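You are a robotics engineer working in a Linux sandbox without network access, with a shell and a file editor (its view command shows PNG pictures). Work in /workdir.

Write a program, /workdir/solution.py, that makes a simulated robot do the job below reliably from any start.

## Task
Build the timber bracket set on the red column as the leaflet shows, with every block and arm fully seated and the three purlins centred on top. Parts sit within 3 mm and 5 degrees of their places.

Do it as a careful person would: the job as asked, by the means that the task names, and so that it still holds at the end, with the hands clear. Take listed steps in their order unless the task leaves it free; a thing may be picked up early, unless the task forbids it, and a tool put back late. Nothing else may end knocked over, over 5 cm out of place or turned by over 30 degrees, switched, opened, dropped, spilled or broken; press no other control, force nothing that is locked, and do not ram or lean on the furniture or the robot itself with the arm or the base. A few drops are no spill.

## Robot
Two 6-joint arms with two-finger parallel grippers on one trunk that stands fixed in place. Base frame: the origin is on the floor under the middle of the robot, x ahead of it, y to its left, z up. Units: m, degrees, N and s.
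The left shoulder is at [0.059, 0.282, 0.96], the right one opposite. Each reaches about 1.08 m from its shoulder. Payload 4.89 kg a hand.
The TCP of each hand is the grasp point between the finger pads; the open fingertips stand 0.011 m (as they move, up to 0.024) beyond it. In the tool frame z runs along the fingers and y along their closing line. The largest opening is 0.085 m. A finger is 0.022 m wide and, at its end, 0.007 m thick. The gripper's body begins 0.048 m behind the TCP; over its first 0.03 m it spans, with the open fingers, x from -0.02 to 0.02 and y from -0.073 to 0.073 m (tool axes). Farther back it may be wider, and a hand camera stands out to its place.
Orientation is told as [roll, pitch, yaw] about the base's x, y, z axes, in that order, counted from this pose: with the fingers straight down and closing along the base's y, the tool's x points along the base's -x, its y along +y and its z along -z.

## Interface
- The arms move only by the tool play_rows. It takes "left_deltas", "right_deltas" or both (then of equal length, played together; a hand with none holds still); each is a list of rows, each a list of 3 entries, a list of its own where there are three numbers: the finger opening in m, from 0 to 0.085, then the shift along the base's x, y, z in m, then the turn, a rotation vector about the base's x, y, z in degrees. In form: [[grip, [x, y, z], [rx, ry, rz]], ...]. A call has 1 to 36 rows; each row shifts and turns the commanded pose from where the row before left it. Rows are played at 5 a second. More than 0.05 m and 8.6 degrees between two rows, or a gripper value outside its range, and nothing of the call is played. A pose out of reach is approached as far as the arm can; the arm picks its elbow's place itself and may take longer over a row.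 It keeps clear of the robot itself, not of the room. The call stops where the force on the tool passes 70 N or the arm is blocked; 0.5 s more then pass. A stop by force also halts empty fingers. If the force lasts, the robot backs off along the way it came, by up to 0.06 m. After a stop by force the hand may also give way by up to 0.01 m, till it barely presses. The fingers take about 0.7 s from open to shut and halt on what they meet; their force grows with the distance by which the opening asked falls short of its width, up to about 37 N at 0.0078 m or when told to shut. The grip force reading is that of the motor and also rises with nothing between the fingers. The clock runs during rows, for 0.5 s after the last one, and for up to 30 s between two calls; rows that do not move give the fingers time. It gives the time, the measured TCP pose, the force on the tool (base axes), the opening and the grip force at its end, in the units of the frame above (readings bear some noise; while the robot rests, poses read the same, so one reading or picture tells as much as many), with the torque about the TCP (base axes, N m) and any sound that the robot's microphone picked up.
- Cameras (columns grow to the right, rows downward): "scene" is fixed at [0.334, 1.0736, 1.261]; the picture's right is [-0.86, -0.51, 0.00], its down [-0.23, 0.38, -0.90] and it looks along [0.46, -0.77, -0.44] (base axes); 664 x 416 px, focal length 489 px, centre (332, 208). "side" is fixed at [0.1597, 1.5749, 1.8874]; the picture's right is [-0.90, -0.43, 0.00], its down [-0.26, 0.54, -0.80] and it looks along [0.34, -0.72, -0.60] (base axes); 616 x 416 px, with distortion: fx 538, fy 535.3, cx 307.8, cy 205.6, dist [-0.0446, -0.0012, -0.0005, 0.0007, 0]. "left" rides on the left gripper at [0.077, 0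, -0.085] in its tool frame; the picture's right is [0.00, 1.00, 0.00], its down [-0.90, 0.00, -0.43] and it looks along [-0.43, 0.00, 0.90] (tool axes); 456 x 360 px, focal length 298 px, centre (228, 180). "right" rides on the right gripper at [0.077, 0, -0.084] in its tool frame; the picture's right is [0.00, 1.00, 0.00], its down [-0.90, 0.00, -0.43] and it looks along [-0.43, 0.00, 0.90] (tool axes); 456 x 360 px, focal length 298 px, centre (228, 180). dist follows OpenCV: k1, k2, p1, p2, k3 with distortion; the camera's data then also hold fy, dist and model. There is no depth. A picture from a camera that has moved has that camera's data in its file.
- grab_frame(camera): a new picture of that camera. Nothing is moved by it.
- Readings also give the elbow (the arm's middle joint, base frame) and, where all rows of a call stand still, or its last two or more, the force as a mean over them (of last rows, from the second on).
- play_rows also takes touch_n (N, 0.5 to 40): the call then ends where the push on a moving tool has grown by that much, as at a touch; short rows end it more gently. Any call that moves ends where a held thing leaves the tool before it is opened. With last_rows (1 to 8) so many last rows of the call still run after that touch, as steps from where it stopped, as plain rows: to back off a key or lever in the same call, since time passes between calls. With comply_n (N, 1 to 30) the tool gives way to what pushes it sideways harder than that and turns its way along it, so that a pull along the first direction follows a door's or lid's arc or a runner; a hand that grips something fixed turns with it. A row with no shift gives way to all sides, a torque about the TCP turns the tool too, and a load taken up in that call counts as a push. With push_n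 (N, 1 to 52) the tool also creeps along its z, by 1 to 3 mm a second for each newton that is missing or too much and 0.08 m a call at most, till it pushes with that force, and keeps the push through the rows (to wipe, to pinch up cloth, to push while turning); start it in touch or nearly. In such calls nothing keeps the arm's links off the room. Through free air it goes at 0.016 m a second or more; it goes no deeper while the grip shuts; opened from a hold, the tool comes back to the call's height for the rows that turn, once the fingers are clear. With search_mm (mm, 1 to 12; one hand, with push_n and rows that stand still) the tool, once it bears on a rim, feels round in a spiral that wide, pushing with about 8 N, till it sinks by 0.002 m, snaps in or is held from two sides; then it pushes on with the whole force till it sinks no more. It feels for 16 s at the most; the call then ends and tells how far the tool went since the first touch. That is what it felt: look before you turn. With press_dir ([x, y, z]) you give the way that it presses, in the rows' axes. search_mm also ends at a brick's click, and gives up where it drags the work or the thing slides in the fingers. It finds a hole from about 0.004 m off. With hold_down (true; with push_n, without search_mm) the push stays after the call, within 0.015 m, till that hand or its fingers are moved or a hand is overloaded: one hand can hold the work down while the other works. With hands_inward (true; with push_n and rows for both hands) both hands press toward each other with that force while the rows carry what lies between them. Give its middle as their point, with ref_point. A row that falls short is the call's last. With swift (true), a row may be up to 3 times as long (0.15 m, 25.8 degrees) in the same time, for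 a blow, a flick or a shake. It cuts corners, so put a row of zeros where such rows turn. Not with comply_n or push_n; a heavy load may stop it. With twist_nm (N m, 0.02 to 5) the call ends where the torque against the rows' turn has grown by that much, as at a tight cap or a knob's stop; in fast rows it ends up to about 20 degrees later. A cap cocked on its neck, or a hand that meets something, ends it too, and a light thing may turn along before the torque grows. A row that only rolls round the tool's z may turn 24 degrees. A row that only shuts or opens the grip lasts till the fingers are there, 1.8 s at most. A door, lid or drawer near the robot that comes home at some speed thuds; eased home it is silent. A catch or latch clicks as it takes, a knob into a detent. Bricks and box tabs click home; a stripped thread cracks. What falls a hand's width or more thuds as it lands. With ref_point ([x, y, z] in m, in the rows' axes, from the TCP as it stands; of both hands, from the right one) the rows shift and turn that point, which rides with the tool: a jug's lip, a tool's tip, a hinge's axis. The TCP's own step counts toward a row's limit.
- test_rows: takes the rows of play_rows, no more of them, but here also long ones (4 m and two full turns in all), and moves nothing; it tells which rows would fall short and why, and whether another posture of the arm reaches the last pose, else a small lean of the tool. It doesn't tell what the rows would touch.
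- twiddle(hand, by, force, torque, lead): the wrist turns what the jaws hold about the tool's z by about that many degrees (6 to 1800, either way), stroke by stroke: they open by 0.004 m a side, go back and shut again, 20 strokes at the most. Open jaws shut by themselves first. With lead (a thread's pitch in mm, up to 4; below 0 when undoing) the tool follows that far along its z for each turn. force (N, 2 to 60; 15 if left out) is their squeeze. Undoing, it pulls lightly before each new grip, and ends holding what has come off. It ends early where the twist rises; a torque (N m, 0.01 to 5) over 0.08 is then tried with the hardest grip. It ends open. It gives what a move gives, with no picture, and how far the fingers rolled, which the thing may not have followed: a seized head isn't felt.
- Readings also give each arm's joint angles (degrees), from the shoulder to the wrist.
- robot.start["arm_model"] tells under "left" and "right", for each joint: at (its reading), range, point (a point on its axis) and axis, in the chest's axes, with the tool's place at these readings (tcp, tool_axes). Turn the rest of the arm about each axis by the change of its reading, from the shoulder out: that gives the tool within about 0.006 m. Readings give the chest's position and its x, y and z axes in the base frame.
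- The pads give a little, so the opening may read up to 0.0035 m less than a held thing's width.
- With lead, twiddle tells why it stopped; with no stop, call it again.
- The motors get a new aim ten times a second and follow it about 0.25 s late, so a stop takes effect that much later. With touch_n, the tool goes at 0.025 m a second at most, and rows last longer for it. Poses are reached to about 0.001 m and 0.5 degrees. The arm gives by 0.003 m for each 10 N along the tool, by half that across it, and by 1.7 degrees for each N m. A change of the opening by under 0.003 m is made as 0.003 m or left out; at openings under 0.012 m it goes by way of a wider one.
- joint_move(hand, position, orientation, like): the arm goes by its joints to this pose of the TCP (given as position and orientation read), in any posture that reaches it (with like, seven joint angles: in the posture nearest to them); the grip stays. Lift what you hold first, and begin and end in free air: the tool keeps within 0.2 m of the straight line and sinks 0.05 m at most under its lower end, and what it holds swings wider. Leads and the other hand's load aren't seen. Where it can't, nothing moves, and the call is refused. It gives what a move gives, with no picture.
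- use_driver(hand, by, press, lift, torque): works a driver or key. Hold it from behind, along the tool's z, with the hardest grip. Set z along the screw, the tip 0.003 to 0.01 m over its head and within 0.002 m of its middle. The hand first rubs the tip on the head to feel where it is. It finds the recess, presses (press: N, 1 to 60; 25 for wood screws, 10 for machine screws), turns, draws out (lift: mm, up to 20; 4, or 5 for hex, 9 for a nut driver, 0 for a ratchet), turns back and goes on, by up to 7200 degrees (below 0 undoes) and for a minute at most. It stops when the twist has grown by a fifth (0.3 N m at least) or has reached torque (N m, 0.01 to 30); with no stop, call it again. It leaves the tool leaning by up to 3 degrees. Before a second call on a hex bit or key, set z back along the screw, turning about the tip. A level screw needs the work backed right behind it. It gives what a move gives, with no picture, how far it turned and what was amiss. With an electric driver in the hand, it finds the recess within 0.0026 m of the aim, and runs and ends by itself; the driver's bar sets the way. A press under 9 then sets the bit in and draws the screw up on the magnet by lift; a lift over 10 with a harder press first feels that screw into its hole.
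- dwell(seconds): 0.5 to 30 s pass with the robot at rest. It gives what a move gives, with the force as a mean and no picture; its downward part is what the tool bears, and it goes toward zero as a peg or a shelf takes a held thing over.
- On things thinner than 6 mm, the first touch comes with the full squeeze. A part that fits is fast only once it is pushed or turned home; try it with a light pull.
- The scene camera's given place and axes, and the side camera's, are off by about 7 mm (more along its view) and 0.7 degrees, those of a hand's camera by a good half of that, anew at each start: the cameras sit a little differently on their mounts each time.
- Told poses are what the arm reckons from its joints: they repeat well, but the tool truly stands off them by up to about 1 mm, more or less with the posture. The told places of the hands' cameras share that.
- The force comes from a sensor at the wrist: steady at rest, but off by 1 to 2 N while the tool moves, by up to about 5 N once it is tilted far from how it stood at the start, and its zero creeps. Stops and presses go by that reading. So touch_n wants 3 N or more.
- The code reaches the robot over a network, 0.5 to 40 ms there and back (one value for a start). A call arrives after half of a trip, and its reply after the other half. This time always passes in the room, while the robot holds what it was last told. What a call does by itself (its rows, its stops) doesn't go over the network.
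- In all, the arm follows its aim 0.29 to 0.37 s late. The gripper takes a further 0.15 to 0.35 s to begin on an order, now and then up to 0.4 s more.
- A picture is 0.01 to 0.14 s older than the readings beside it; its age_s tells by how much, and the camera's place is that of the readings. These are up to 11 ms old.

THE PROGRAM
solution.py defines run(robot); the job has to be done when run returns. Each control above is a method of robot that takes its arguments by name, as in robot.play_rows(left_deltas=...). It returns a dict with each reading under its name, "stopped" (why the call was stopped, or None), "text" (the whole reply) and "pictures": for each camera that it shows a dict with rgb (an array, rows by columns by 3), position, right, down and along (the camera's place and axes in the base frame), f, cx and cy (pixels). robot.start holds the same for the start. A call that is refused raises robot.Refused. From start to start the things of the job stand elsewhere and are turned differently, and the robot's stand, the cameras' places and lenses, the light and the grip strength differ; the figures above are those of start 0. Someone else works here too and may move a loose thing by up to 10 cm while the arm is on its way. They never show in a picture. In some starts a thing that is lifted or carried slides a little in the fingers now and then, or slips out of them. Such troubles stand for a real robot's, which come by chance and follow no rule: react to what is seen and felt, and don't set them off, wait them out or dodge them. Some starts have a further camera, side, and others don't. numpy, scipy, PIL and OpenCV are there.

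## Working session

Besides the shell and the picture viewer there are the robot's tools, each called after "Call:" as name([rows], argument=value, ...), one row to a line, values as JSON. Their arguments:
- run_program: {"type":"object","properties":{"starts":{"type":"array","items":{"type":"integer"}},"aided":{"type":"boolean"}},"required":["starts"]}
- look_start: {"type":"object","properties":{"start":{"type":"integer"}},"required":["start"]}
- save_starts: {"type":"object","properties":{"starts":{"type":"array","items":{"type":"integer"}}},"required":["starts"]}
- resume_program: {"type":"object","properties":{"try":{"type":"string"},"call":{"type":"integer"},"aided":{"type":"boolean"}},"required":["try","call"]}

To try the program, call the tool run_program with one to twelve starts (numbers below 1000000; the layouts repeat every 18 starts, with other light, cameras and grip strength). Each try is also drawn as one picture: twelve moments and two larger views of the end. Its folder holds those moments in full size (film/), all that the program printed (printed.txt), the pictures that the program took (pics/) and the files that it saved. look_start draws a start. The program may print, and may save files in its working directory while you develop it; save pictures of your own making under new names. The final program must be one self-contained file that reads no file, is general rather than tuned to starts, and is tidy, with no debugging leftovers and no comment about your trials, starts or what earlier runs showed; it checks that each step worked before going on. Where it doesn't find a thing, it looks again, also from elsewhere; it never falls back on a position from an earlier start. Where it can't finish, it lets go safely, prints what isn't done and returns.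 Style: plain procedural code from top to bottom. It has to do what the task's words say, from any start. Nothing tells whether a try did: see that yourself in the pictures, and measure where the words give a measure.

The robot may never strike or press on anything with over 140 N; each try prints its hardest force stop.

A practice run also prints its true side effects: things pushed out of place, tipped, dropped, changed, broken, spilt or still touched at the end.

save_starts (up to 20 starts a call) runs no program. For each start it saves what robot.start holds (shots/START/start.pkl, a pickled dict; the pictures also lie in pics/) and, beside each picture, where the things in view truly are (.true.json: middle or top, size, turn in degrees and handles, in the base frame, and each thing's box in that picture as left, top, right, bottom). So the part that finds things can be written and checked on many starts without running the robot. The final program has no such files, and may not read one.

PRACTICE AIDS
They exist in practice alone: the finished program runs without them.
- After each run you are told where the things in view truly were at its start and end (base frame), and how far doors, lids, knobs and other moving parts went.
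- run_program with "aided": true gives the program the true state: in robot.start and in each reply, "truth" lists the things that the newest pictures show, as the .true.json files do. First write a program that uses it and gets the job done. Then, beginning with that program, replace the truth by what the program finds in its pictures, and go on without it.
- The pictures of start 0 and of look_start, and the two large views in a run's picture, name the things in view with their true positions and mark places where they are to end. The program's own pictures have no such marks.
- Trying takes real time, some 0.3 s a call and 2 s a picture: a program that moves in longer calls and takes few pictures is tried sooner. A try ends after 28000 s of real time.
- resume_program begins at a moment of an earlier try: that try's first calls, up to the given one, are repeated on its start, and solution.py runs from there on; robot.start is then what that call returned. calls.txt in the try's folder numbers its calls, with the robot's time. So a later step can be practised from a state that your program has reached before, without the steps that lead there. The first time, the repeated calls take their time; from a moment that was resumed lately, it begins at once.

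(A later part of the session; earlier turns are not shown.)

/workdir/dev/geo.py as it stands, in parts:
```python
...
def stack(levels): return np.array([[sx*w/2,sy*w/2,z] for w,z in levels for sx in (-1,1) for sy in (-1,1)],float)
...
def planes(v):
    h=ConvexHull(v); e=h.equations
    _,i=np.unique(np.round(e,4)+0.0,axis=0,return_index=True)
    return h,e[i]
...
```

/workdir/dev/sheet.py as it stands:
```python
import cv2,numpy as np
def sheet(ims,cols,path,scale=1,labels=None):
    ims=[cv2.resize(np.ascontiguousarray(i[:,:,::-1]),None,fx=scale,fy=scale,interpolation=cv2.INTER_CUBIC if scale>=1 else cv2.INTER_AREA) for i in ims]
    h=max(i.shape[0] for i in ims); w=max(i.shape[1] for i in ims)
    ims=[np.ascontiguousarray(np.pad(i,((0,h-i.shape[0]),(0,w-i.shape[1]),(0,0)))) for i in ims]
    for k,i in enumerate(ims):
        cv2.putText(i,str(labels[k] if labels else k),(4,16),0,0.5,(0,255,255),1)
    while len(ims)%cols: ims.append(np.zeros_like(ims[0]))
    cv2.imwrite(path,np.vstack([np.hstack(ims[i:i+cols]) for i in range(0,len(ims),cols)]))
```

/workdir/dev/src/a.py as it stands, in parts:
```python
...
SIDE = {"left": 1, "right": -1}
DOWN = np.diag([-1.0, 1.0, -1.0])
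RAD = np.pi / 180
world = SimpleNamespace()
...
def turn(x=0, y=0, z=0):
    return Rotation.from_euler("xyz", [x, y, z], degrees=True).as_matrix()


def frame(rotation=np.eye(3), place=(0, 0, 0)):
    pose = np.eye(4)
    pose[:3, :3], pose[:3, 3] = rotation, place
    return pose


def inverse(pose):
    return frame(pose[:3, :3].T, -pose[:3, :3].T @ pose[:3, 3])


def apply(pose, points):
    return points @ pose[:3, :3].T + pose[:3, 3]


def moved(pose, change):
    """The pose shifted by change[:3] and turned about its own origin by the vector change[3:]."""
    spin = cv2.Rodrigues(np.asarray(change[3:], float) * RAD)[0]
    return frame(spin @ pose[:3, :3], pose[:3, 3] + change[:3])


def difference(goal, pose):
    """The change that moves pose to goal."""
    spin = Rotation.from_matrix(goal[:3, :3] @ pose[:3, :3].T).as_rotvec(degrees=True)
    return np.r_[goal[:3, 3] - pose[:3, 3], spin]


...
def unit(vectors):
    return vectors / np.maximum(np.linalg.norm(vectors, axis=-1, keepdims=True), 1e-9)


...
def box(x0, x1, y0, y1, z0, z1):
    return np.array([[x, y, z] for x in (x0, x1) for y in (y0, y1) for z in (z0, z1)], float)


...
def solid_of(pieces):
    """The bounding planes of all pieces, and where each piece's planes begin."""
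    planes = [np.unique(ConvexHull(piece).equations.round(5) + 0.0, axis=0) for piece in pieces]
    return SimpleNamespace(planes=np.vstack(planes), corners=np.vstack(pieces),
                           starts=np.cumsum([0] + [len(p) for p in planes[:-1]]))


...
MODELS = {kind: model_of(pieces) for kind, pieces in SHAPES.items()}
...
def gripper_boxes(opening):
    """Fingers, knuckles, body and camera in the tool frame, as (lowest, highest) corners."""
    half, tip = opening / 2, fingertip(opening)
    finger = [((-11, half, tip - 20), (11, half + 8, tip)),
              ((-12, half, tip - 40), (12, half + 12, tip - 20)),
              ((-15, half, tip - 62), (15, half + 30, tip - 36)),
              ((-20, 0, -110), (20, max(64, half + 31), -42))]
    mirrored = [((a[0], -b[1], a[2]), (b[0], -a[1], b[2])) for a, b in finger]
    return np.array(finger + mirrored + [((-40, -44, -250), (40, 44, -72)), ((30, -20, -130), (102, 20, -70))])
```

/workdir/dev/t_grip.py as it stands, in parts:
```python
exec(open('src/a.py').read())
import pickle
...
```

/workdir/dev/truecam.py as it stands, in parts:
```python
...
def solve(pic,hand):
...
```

View /workdir/dev/a.png

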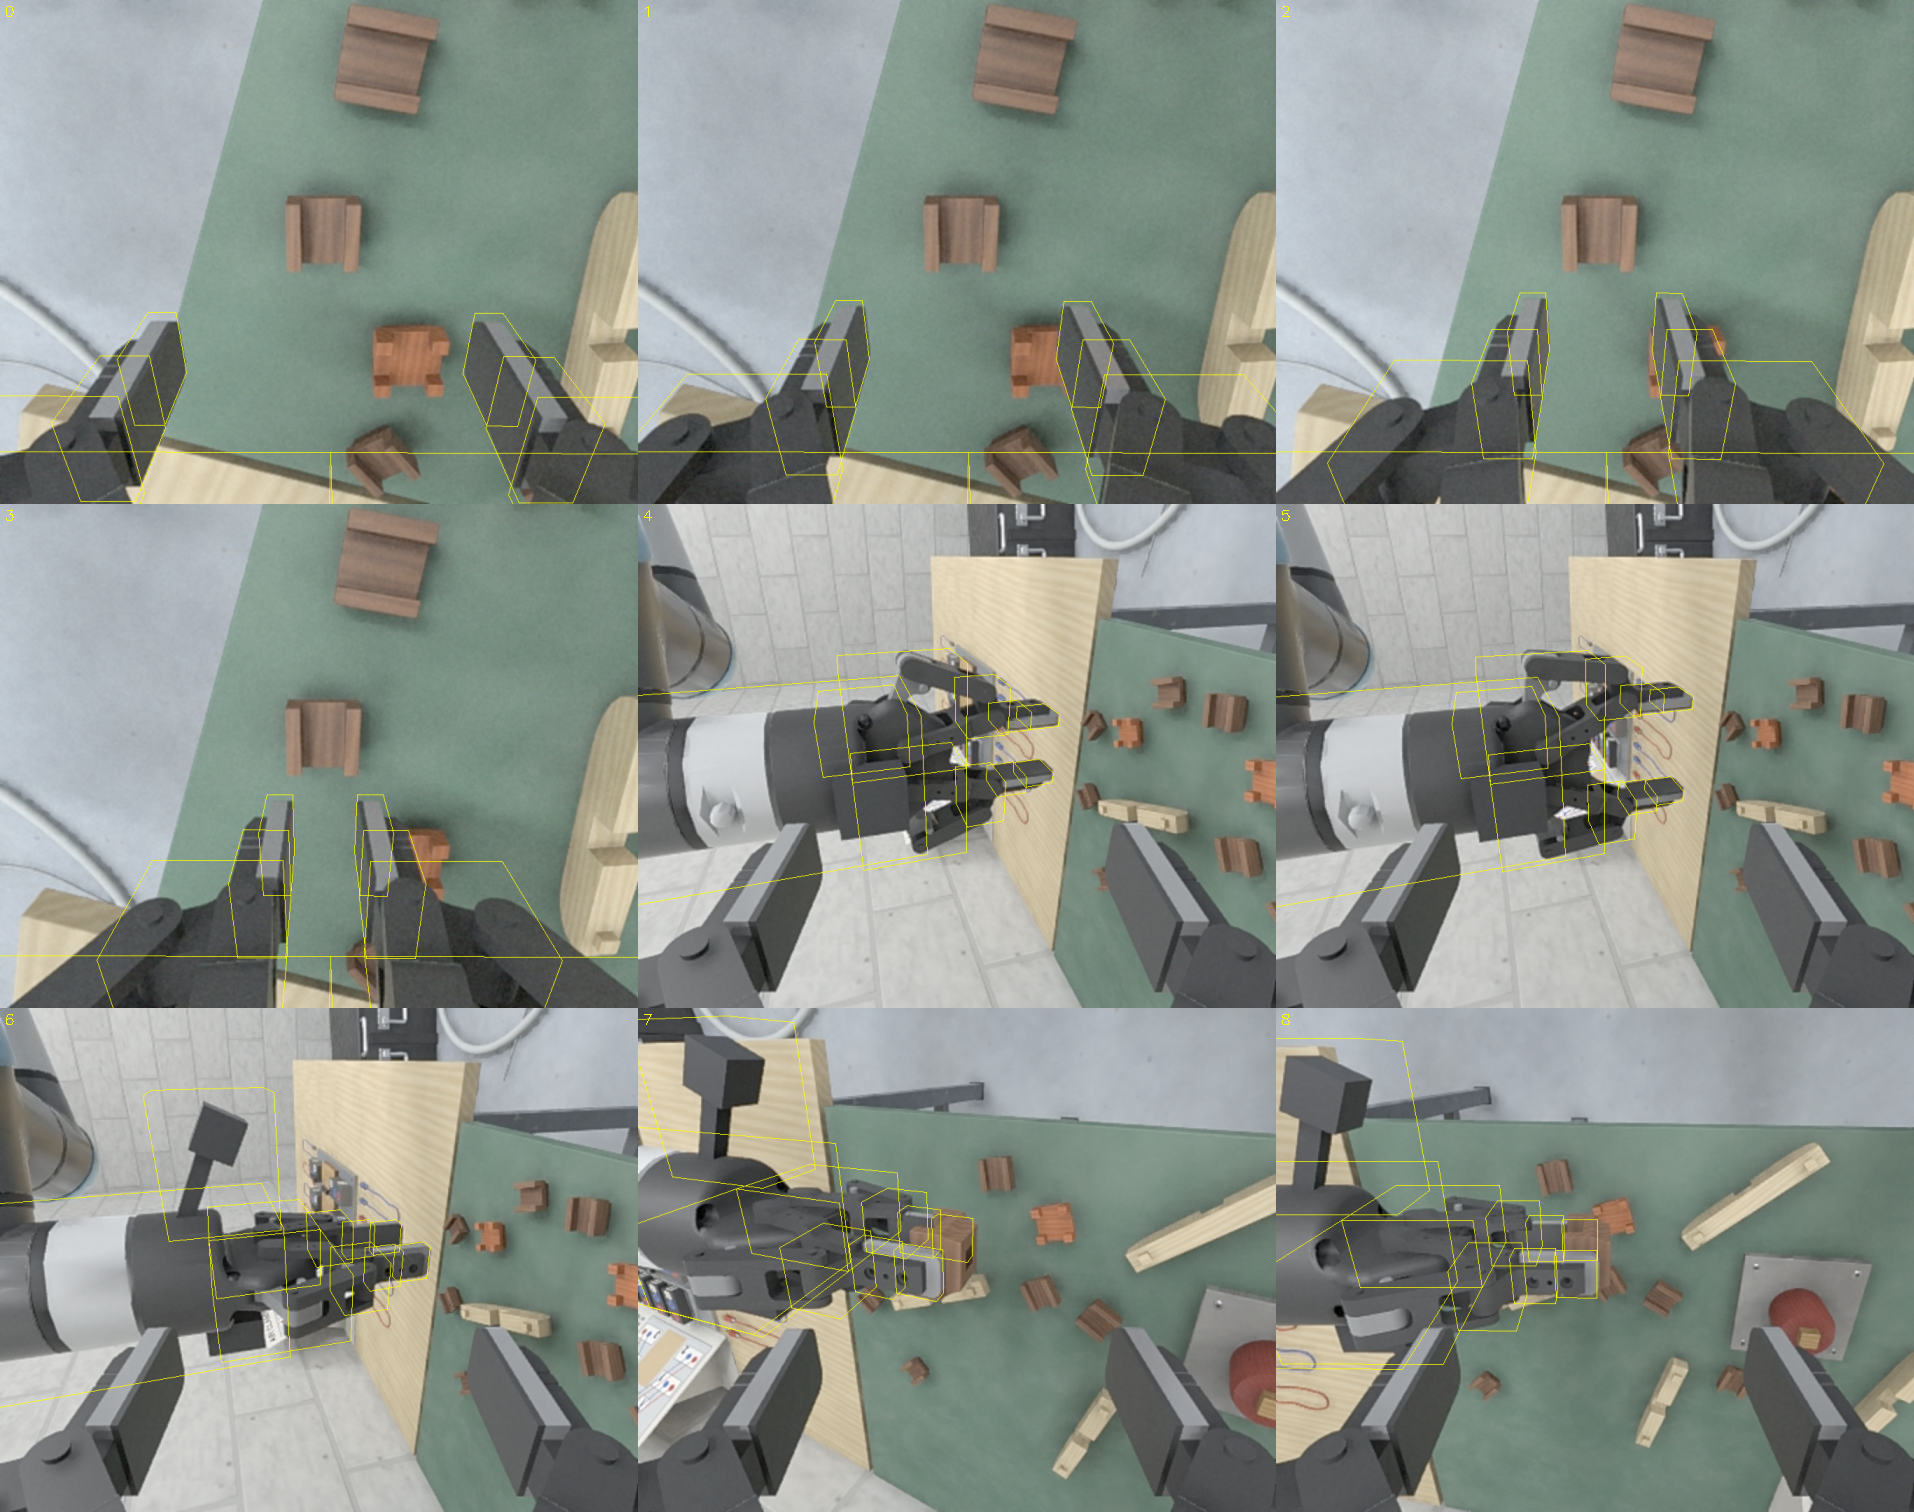

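```bash
cd /workdir/dev; python3 - <<'E'
s=open('src/a.py').read()
i=s.index('    finger = [((-11')
s=s[:i]+'''    finger = [((-11, half, tip - 12), (11, half + 7.5, tip)),
              ((-11.5, half, tip - 40), (11.5, half + 13, tip - 12)),
              ((-15, half, tip - 62), (15, half + 29, tip - 39)),
              ((-20, half - 4, -110), (20, max(62, half + 31), -43))]
    mirrored = [((a[0], -b[1], a[2]), (b[0], -a[1], b[2])) for a, b in finger]
    return np.array(finger + mirrored + [((-39, -42, -250), (39, 42, -66)), ((38, -17, -122), (97, 17, -76))])
'''
open('src/a.py','w').write(s)
E
cat > src/b.py <<'E'


# ---------------------------------------------------------------- pictures

def tcp(hand):
    place = 1000 * np.array(world.reply[hand + "_position"])
    return frame(turn(*world.reply[hand + "_orientation"]) @ DOWN, place)


def opening_of(hand):
    return 1000 * world.reply[hand + "_grip_width"]


def view_of(hand, picture):
    """A picture with its edge strength in eight directions, and the fingers that stand in it."""
    image = cv2.GaussianBlur(picture["rgb"].astype(np.float32), (0, 0), 0.6)
    dx, dy = (cv2.Sobel(image, -1, a, 1 - a) / 8 for a in (1, 0))
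    slopes = np.array([np.linalg.norm(dx * np.cos(a) + dy * np.sin(a), axis=2)
                       for a in np.arange(8, dtype=np.float32) * np.float32(np.pi / 8)])
    strong = 5 + 2 * np.median(slopes[0])
    edges = np.clip((slopes - 1.5 * np.roll(slopes, 4, 0)) / strong, 0, 1)
    fingers = [box(a[0] - 1, b[0] + 1, a[1] - 0.3, b[1] + 0.3, a[2], b[2] + 1)
               for a, b in gripper_boxes(opening_of(hand))[:8]]
    return SimpleNamespace(hand=hand, tool=tcp(hand), image=image, edges=edges, strong=strong, f=picture["f"],
                           centre=np.array([picture["cx"], picture["cy"]]) - 0.5,
                           size=np.array(image.shape[1::-1]), fingers=solid_of(fingers))


def snapshot(hand):
    return view_of(hand, world.robot.grab_frame(camera=hand)["pictures"][hand])


def camera_of(view):
    arm = world.arms[view.hand]
    return moved(view.tool @ arm.eye, arm.sway)


def pixels(view, points):
    """Where points, given in the camera's frame, fall in the picture."""
    return view.f * points[..., :2] / np.maximum(points[..., 2:], 1) + view.centre


def in_picture(view, spots, border=5):
    return ((spots > border) & (spots < view.size - 1 - border)).all(-1)


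def hidden(view, points, blockers):
    """Which of the camera-frame points lie behind a blocker, a (solid, pose in that frame)."""
    covered = np.zeros(len(points), bool)
    spots, length = pixels(view, points), np.linalg.norm(points, axis=1)
    for solid, pose in blockers:
        outline = pixels(view, apply(pose, solid.corners))
        near = np.flatnonzero(~covered & ((spots > outline.min(0)) & (spots < outline.max(0))).all(1))
        normals = solid.planes[:, :3] @ pose[:3, :3].T
        facing = (points[near] / length[near, None]) @ normals.T
        cut = (normals @ pose[:3, 3] - solid.planes[:, 3] - 0.02) / np.where(facing == 0, 1e-9, facing)
        enter = np.maximum.reduceat(np.where(facing < 0, cut, 0), solid.starts, axis=1)
        leave = np.minimum.reduceat(np.where(facing < 0, np.inf, cut), solid.starts, axis=1)
        covered[near] = ((enter < leave) & (enter < length[near, None] - 0.3)).any(1)
    return covered


def blockers_in(view, shown):
    """The fingers and the (kind, camera-frame pose) things shown, as blockers."""
    return [(view.fingers, inverse(world.arms[view.hand].eye))] + [(MODELS[k], pose) for k, pose in shown]


def trace(view, points, along):
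    """The pixels of camera-frame edge points, and the edges' normals in the picture."""
    spots = pixels(view, points)
    return spots, unit(pixels(view, points + 0.1 * along) - spots)[:, ::-1] * [1, -1]


def outlines_of(view, shown, others=()):
    """For each (kind, camera-frame pose), the edge points in sight and how far to trust each."""
    blockers, outlines = blockers_in(view, [*shown, *others]), []
    for kind, pose in shown:
        point, along, one, two, smooth = MODELS[kind].edges
        sight = inverse(pose)[:3, 3] - point
        front, back = (sight * one).sum(1) > 0, (sight * two).sum(1) > 0
        seen = apply(pose, point)
        keep = np.flatnonzero(np.where(smooth, front != back, front | back) & (seen[:, 2] > 25)
                              & in_picture(view, pixels(view, seen)))
        keep = keep[~hidden(view, seen[keep], blockers)]
        spots, normals = trace(view, seen[keep], along[keep] @ pose[:3, :3].T)
        outward = pixels(view, apply(pose, point[keep] + 0.1 * (one + two)[keep])) - spots
        outlines.append(SimpleNamespace(
            point=point[keep], along=along[keep], spots=spots, normals=normals,
            rim=(front != back)[keep] * np.sign((outward * normals).sum(1)),
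            span=np.minimum(1, 0.13 * view.f / seen[keep, 2] * 4)))
    spots, normals = np.vstack([o.spots for o in outlines]), np.vstack([o.normals for o in outlines])
    clear = np.ones(len(spots))
    for a, b in (lambda pairs: (pairs, pairs[::-1]))(cKDTree(spots).query_pairs(3.2, output_type="ndarray").T):
        clear[a[np.abs(((spots[b] - spots[a]) * normals[a]).sum(1)) > 0.5]] = 0.1
    for outline, part in zip(outlines, np.split(clear, np.cumsum([len(o.spots) for o in outlines]))):
        outline.clear = part
    return outlines


def best_shift(view, outline, reach):
    """The shift in pixels that lays an outline best on the picture's edges, and how well."""
    every = slice(None, None, 1 + len(outline.spots) // 300)
    spots, normals = outline.spots[every], outline.normals[every]
    shifts = np.mgrid[-reach:reach + 1, -reach:reach + 1].reshape(2, -1).T
    bins = np.round(np.arctan2(normals[:, 1], normals[:, 0]) * 8 / np.pi).astype(int) % 8
    at = np.clip(np.round(spots).astype(int)[:, None] + shifts, 0, view.size - 1)
    match = view.edges[bins[:, None], at[..., 1], at[..., 0]].mean(0) - 0.0005 * np.linalg.norm(shifts, axis=1)
    return shifts[match.argmax()], match.max()


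def nearest_edges(view, spots, normals, reach):
    """For each spot the distance along its normal to the likeliest edge, and that edge's strength."""
    steps = np.arange(-reach - 1.5, reach + 1.6, 0.5)
    line = spots[:, None] + normals[:, None] * steps[:, None]
    beside = normals[:, None, ::-1] * [1, -1]
    profile = sum(cv2.remap(view.image, (line + k * beside).astype(np.float32), None, cv2.INTER_CUBIC,
                            borderMode=cv2.BORDER_REPLICATE) for k in (-1, 0, 1)) / 3
    slope = np.linalg.norm(profile[:, 2:] - profile[:, :-2], axis=2)
    before, peak, after, steps = slope[:, :-2], slope[:, 1:-1], slope[:, 2:], steps[2:-2]
    merit = np.sqrt(peak) * ((peak > before) & (peak >= after)) * np.exp(-(steps / reach) ** 2)
    best = np.arange(len(spots)), merit.argmax(1)
    bend = np.minimum(before[best] - 2 * peak[best] + after[best], -1e-6)
    offset = steps[best[1]] + np.clip(0.25 * (before[best] - after[best]) / bend, -0.5, 0.5)
    return offset, np.minimum(peak[best] / view.strong, 1) ** 2 * (merit[best] > 0)


def fit(view, camera, outline, pose, doubt):
    """Moves a pose, within the covariance doubt, till its outline lies on the picture's edges.

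    Gives the fitted pose, the share of the outline that found an edge, and the measurement:
    an information matrix and its pull on the pose that was given.
    """
    spread = 2.5 * np.sqrt(np.linalg.eigvalsh(doubt[:3, :3])[-1]) * view.f
    reach = int(min(30, spread / np.linalg.norm(pose[:3, 3] - camera[:3, 3])))
    shift = best_shift(view, outline, reach)[0] if reach > 3 else np.zeros(2)
    change = np.zeros(6)
    for search in (4, 4, 3, 2, 2, 2):
        fitted = moved(pose, change)
        local = inverse(camera) @ fitted
        points = apply(local, outline.point)
        spots, normals = trace(view, points, outline.along @ local[:3, :3].T)
        offset, strength = nearest_edges(view, spots + shift, normals, search)
        trust = strength * np.maximum(0, 1 - (offset / search) ** 2) ** 2 / (1 + (3 * offset / search) ** 2)
        slope = np.c_[view.f * normals, -(normals * (spots - view.centre)).sum(1)] / points[:, 2:]
        slope = slope @ camera[:3, :3].T
        rows = np.c_[slope, np.cross(outline.point @ fitted[:3, :3].T, slope) * RAD, outline.rim]
        weighted = rows * (trust * outline.clear * outline.span)[:, None] / 0.6 ** 2
        info, pull = weighted.T @ rows, weighted.T @ (offset + normals @ shift)
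        swell = info[:6, 6] / (info[6, 6] + 1 / 0.2 ** 2)  # glare and blur move the whole rim a little
        info, pull = info[:6, :6] - np.outer(swell, info[6, :6]), pull[:6] - swell * pull[6]
        pull = pull + info @ change
        change = doubt @ np.linalg.solve(np.eye(6) + info @ doubt, pull)
        shift = np.zeros(2)
    floor = np.linalg.inv(np.eye(6) + info * 0.03 ** 2)
    weight = outline.span * (0.4 + 0.6 * outline.clear)
    return SimpleNamespace(pose=moved(pose, change), change=change, info=floor @ info, pull=floor @ pull,
                           support=weight @ (strength * (np.abs(offset) < 1)) / weight.sum(), size=weight.sum())


# ---------------------------------------------------------------- what is known
# One covariance holds each camera's place on its hand, each arm's error of the moment and
# every thing's pose. A held thing's pose is kept in the frame of the camera that rides with it.

def spread_of(*sigmas):
    return np.diag(np.square(sigmas, dtype=float))


ON_BENCH = spread_of(4, 4, 0, 0, 0, 3)
SWAY = spread_of(0.5, 0.5, 0.4, 0.08, 0.08, 0.08)


def new_entry(doubt):
    world.doubt = block_diag(world.doubt, doubt)
    return slice(len(world.doubt) - 6, len(world.doubt))


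def forget(thing, doubt):
    world.doubt[thing.entry], world.doubt[:, thing.entry] = 0, 0
    world.doubt[thing.entry, thing.entry] = doubt


def begin(robot):
    world.robot, world.reply, world.doubt = robot, robot.start, np.zeros((0, 0))
    world.arms, world.things = {}, []
    for hand in SIDE:
        picture = robot.start["pictures"][hand]
        axes = Rotation.from_matrix(np.c_[picture["right"], picture["down"], picture["along"]]).as_matrix()
        world.arms[hand] = SimpleNamespace(
            eye=inverse(tcp(hand)) @ frame(axes, 1000 * np.array(picture["position"])), sway=np.zeros(6),
            eye_entry=new_entry(spread_of(3, 3, 4, 0.5, 0.5, 0.5)), sway_entry=new_entry(SWAY),
            looked_from=tcp(hand), held=None)


def pose_of(thing, camera=None):
    """A thing's pose in the base frame."""
    if thing.state != "held":
        return thing.pose
    arm = world.arms[thing.hand]
    return (moved(tcp(thing.hand) @ arm.eye, arm.sway) if camera is None else camera) @ thing.pose


def dependence(arm, camera, thing):
    """How the thing's pose before this arm's camera depends on all that is estimated."""
    rows, axes = np.zeros((6, len(world.doubt))), block_diag(camera[:3, :3], camera[:3, :3])
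    if thing.state == "held":
        rows[:, thing.entry] = axes
        return rows
    lever = np.eye(6)
    lever[:3, 3:] = np.cross(np.eye(3), thing.pose[:3, 3] - camera[:3, 3]).T * RAD
    rows[:, thing.entry], rows[:, arm.sway_entry], rows[:, arm.eye_entry] = np.eye(6), -lever, -lever @ axes
    return rows


def measure(view, leeway):
    """Fits every thing in sight; leeway(thing) is how far it may have moved since it was seen."""
    arm = world.arms[view.hand]
    travel = difference(view.tool, arm.looked_from)
    kept = 0.95 * np.exp(-np.linalg.norm(travel[:3]) / 400 - np.linalg.norm(travel[3:]) / 200)
    arm.sway, arm.looked_from = kept * arm.sway, view.tool
    world.doubt[arm.sway_entry] *= kept
    world.doubt[:, arm.sway_entry] *= kept
    world.doubt[arm.sway_entry, arm.sway_entry] += (1 - kept ** 2) * SWAY
    camera, fits = camera_of(view), []
    near = [t for t in world.things if t is arm.held
            or t.state != "held" and np.linalg.norm(t.pose[:3, 3] - camera[:3, 3]) < 520]
    shown = [(t.kind, inverse(camera) @ pose_of(t, camera)) for t in near]
    for thing, outline in zip(near, outlines_of(view, shown) if near else []):
        if outline.span.sum() > 20:
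            rows = dependence(arm, camera, thing)
            doubt = rows @ world.doubt @ rows.T
            found = fit(view, camera, outline, pose_of(thing, camera), doubt + leeway(thing))
            found.thing, found.rows, found.doubt = thing, rows, doubt
            fits.append(found)
    return fits


def learn(fits):
    """Brings all estimates in line with these fits of one picture."""
    if not fits:
        return
    info, pull = sum(f.rows.T @ f.info @ f.rows for f in fits), sum(f.rows.T @ f.pull for f in fits)
    doubt = np.linalg.solve(np.eye(len(info)) + world.doubt @ info, world.doubt)
    world.doubt = (doubt + doubt.T) / 2
    change = world.doubt @ pull
    for arm in world.arms.values():
        arm.eye, arm.sway = arm.eye @ moved(np.eye(4), change[arm.eye_entry]), arm.sway + change[arm.sway_entry]
    for thing in world.things:
        thing.pose = moved(thing.pose, change[thing.entry])
E
cat > src/c.py <<'E'


# ---------------------------------------------------------------- finding the parts

CELL = 2.5
GRID = np.stack(np.meshgrid(np.arange(450, 1300, CELL), np.arange(-700, 1050, CELL), indexing="ij"), -1)


def colours(view):
    """Per pixel: is it in plain sight, green bench, wood, red paint, white or grey."""
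    if not hasattr(view, "colours"):
        rays = np.stack(np.meshgrid(*(np.arange(0, n, 4) + 1.5 for n in view.size)), -1)
        points = np.concatenate([(rays - view.centre) / view.f, np.ones_like(rays[..., :1])], -1)
        covered = hidden(view, 999 * points.reshape(-1, 3), blockers_in(view, [])).reshape(rays.shape[:2])
        covered = cv2.resize(cv2.dilate(covered.astype(np.uint8), np.ones((5, 5))), tuple(view.size))
        red, green, blue = (view.image + 4).transpose(2, 0, 1)
        bench = green > 1.14 * red
        wood = ~bench & (red > 1.16 * blue)
        paint = wood & (red > 1.6 * green) & (blue > 0.8 * green)
        view.colours = (np.dstack([covered == 0, bench, wood, paint]) * (covered == 0)[..., None]).astype(np.uint8)
    return view.colours


def votes(views, height, every=1):
    """For a level grid: how many views see each cell, and the shares that show bench, wood and paint."""
    cells = GRID[::every, ::every]
    points, total = np.dstack([cells, np.full(cells.shape[:2], height)]).astype(np.float32), 0
    for view in views:
        spots = pixels(view, apply(inverse(camera_of(view)).astype(np.float32), points))
        total = total + cv2.remap(colours(view), spots.astype(np.float32), None, cv2.INTER_NEAREST)
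    return total[..., 0], *(total[..., 1:] / np.maximum(total[..., :1], 1)).transpose(2, 0, 1)
E
cat > off.py <<'E'
import pickle,glob,json,time,sys
for f in 'abc': exec(compile(open(f'/workdir/dev/src/{f}.py').read(),f+'.py','exec'))
from sheet import sheet
np.set_printoptions(precision=2,suppress=True,linewidth=200)
def load(s):
    d=glob.glob(f'/workdir/runs/0[01][09]_start{s}')[0]
    log=pickle.load(open(d+'/log.pkl','rb'))
    begin(SimpleNamespace(start=pickle.load(open(f'/workdir/shots/{s}/start.pkl','rb'))))
    vs=[]
    for tag,hand,T,pic in log:
        world.reply={hand+'_position':T[:3,3]/1000,hand+'_orientation':Rotation.from_matrix(T[:3,:3]@DOWN).as_euler('xyz',degrees=True),hand+'_grip_width':.085}
        v=view_of(hand,pic); v.tag=tag; v.rgb=pic['rgb']; vs.append(v)
    return vs
E
cat > t1.py <<'E'
from off import *
ims=[]
for s in (0,2,4,7,10,14):
    t=time.time(); vs=[v for v in load(s) if v.tag=='survey']
    cur=[]
    for z in range(700,820,10):
        n,b,w,p=votes(vs,z,3); cur.append((int(((n>1)&(w>.8)).sum()),int(((n>1)&(p>.6)).sum())))
    n,b,w,p=votes(vs,755); 
    im=(np.dstack([w,b,p])*255*(n>0)[...,None]).astype(np.uint8); im[(n>0)&(w<.8)]//=2; im[(n>0)&(w+b<.3)]=128
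    ims.append(im[::-1,::-1]); print(s,cur,[round(float(v.strong),1) for v in vs[::7]],time.time()-t)
sheet(ims,2,'a.png',1.3)
E
python3 t1.py
```

```text
0 [(1696, 18), (1629, 21), (1801, 23), (1998, 32), (2211, 38), (2262, 45), (1977, 54), (1554, 54), (1220, 50), (947, 38), (785, 33), (741, 28)] [7.4, 7.4] 0.9479532241821289
2 [(846, 6), (926, 16), (1149, 27), (1389, 32), (1616, 39), (1679, 38), (1398, 36), (1085, 42), (800, 40), (608, 33), (473, 26), (429, 13)] [7.8, 7.6] 0.9277400970458984
4 [(876, 1), (956, 4), (1153, 16), (1465, 21), (1692, 26), (1804, 34), (1645, 29), (1300, 41), (974, 43), (739, 39), (565, 31), (466, 27)] [8.2, 8.3] 0.8475098609924316
7 [(746, 0), (799, 0), (856, 5), (1018, 6), (1289, 11), (1513, 14), (1498, 19), (1293, 28), (1044, 32), (730, 30), (543, 26), (411, 24)] [7.7, 7.5] 0.8656721115112305
10 [(568, 1), (667, 4), (820, 15), (1035, 25), (1238, 36), (1303, 50), (1265, 55), (1012, 59), (725, 54), (533, 40), (422, 29), (365, 17)] [7.5, 7.5] 0.8840055465698242
14 [(529, 3), (644, 9), (770, 16), (1024, 24), (1317, 30), (1479, 37), (1414, 25), (1144, 39), (849, 38), (650, 32), (514, 30), (497, 22)] [7.7, 7.3] 0.9086346626281738
```

View /workdir/dev/a.png

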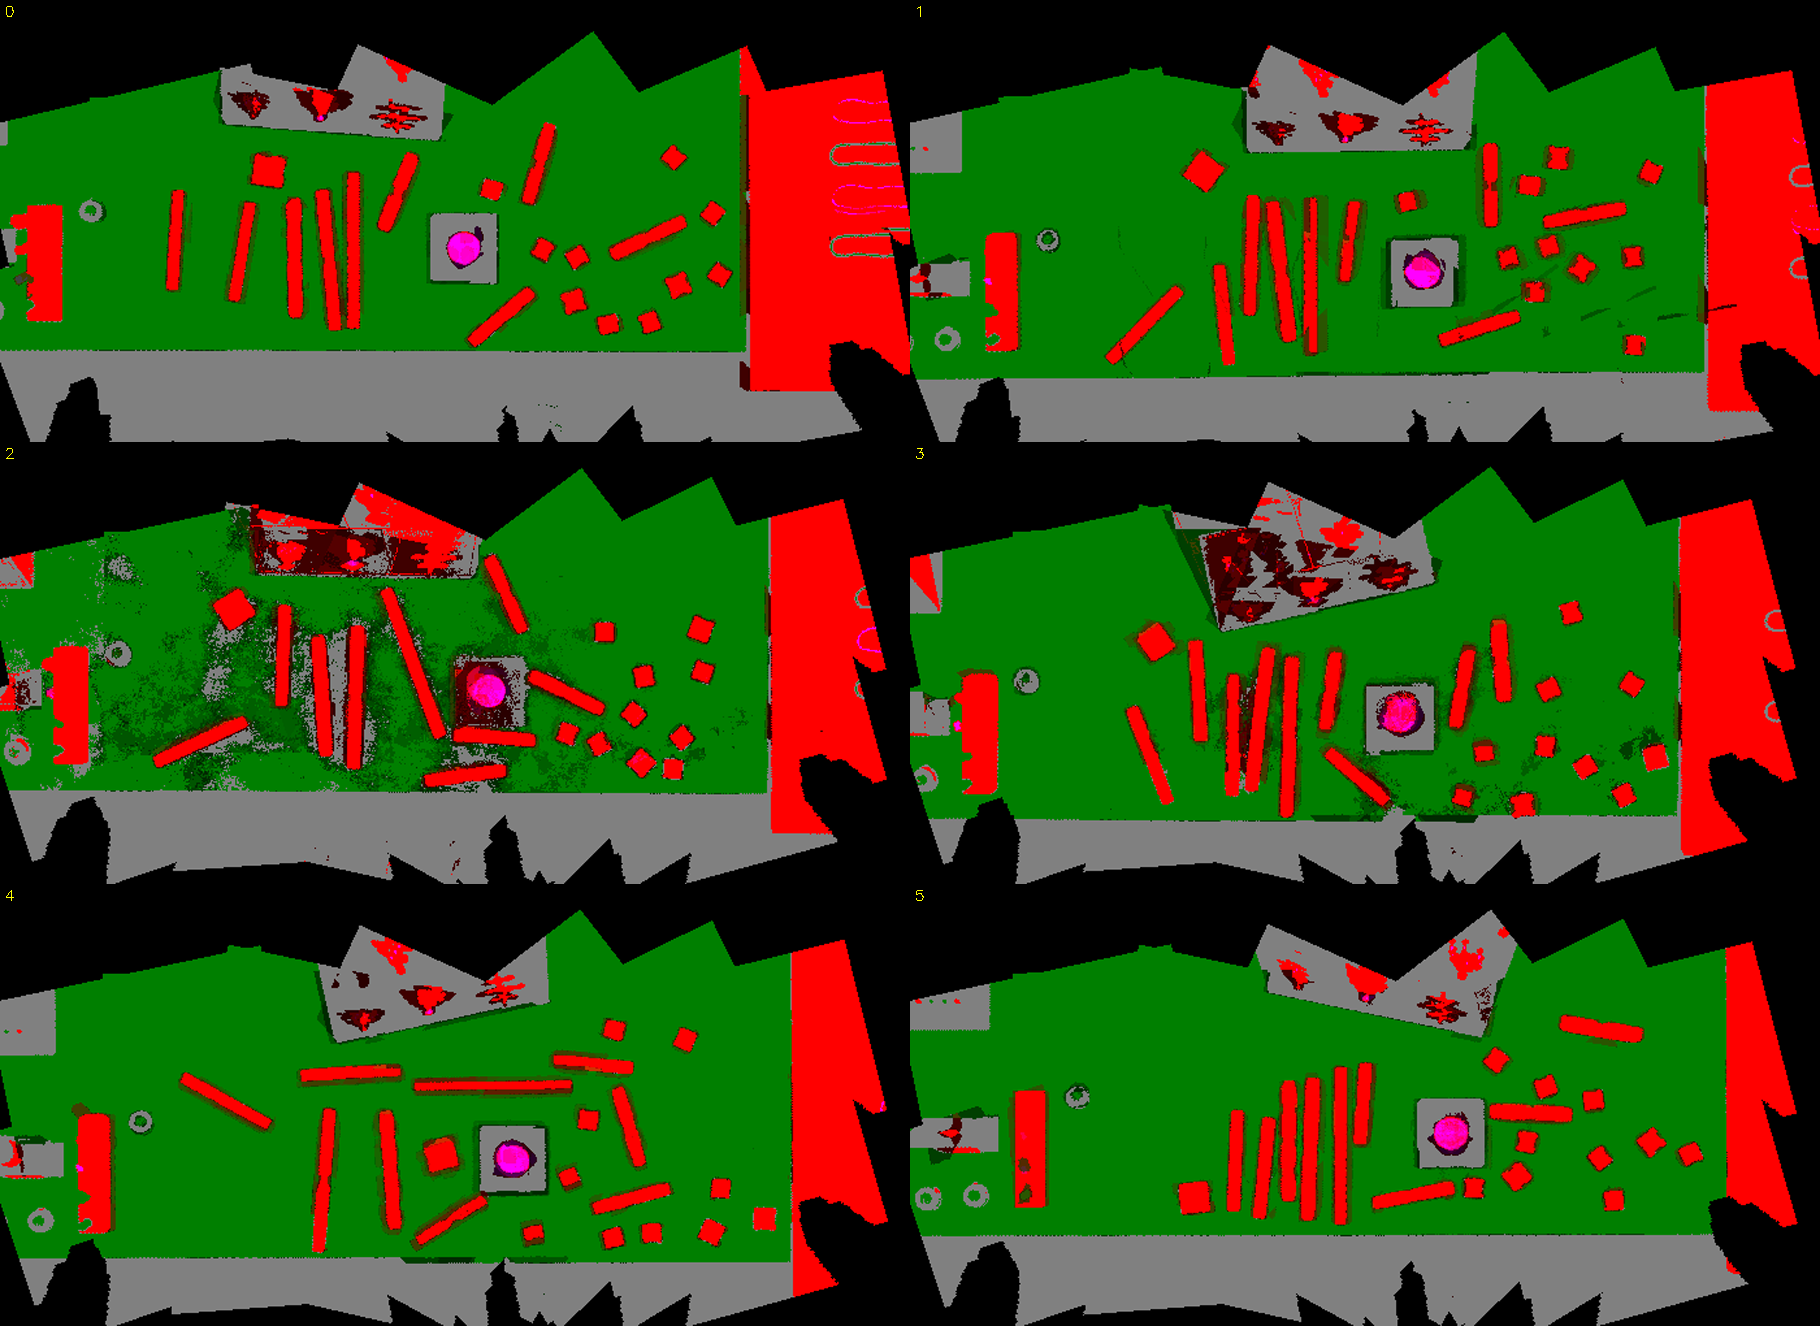

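```bash
cd /workdir/dev; cat > t2.py <<'E'
from off import *
ims=[]
for s in range(16):
    vs=[v for v in load(s) if v.tag=='survey']; H=np.zeros((200,200,3))
    for hand in SIDE:
        px=np.vstack([v.image[::2,::2][colours(v)[::2,::2,0]>0] for v in vs if v.hand==hand])+4
        a=np.log(px[:,0]/px[:,1]); b=np.log(px[:,2]/px[:,1]); g=a<np.percentile(a,50)
        a0,b0=np.median(a[g]),np.median(b[g]); print(s,hand[0],round(a0,2),round(b0,2),int(np.median(px[g,1])),end=' | ')
        i=np.clip(((a-a0)*100+30).astype(int),0,199); j=np.clip(((b-b0)*100+120).astype(int),0,199)
        N=np.zeros((200,200)); S=np.zeros((200,200,3)); np.add.at(N,(j,i),1); np.add.at(S,(j,i),px/px.max(1,keepdims=True))
        H=np.maximum(H,S/np.maximum(N,1)[...,None]*np.clip(np.log1p(N)/5,0,1)[...,None]*255)
    H[::20]=np.maximum(H[::20],60); H[:,10::20]=np.maximum(H[:,10::20],60); ims.append(H[:170].astype(np.uint8))
sheet(ims,4,'a.png',1.7)
E
python3 t2.py
```

```text
0 l -0.25 -0.14 120 | 0 r -0.26 -0.14 103 | 1 l -0.23 -0.19 92 | 1 r -0.26 -0.15 110 | 2 l -0.26 -0.16 113 | 2 r -0.23 -0.17 121 | 3 l -0.21 -0.15 111 | 3 r -0.21 -0.13 108 | 4 l -0.16 -0.19 104 | 4 r -0.2 -0.09 116 | 5 l -0.23 -0.14 113 | 5 r -0.2 -0.16 122 | 6 l -0.2 -0.17 129 | 6 r -0.23 -0.15 133 | 7 l -0.21 -0.22 109 | 7 r -0.21 -0.2 120 | 8 l -0.24 -0.19 131 | 8 r -0.19 -0.23 137 | 9 l -0.2 -0.17 108 | 9 r -0.22 -0.15 118 | 10 l -0.25 -0.15 106 | 10 r -0.25 -0.15 118 | 11 l -0.24 -0.16 128 | 11 r -0.24 -0.15 132 | 12 l -0.22 -0.15 108 | 12 r -0.22 -0.15 109 | 13 l -0.26 -0.17 107 | 13 r -0.27 -0.16 104 | 14 l -0.26 -0.18 99 | 14 r -0.22 -0.2 98 | 15 l -0.25 -0.13 106 | 15 r -0.26 -0.15 101 | 
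```

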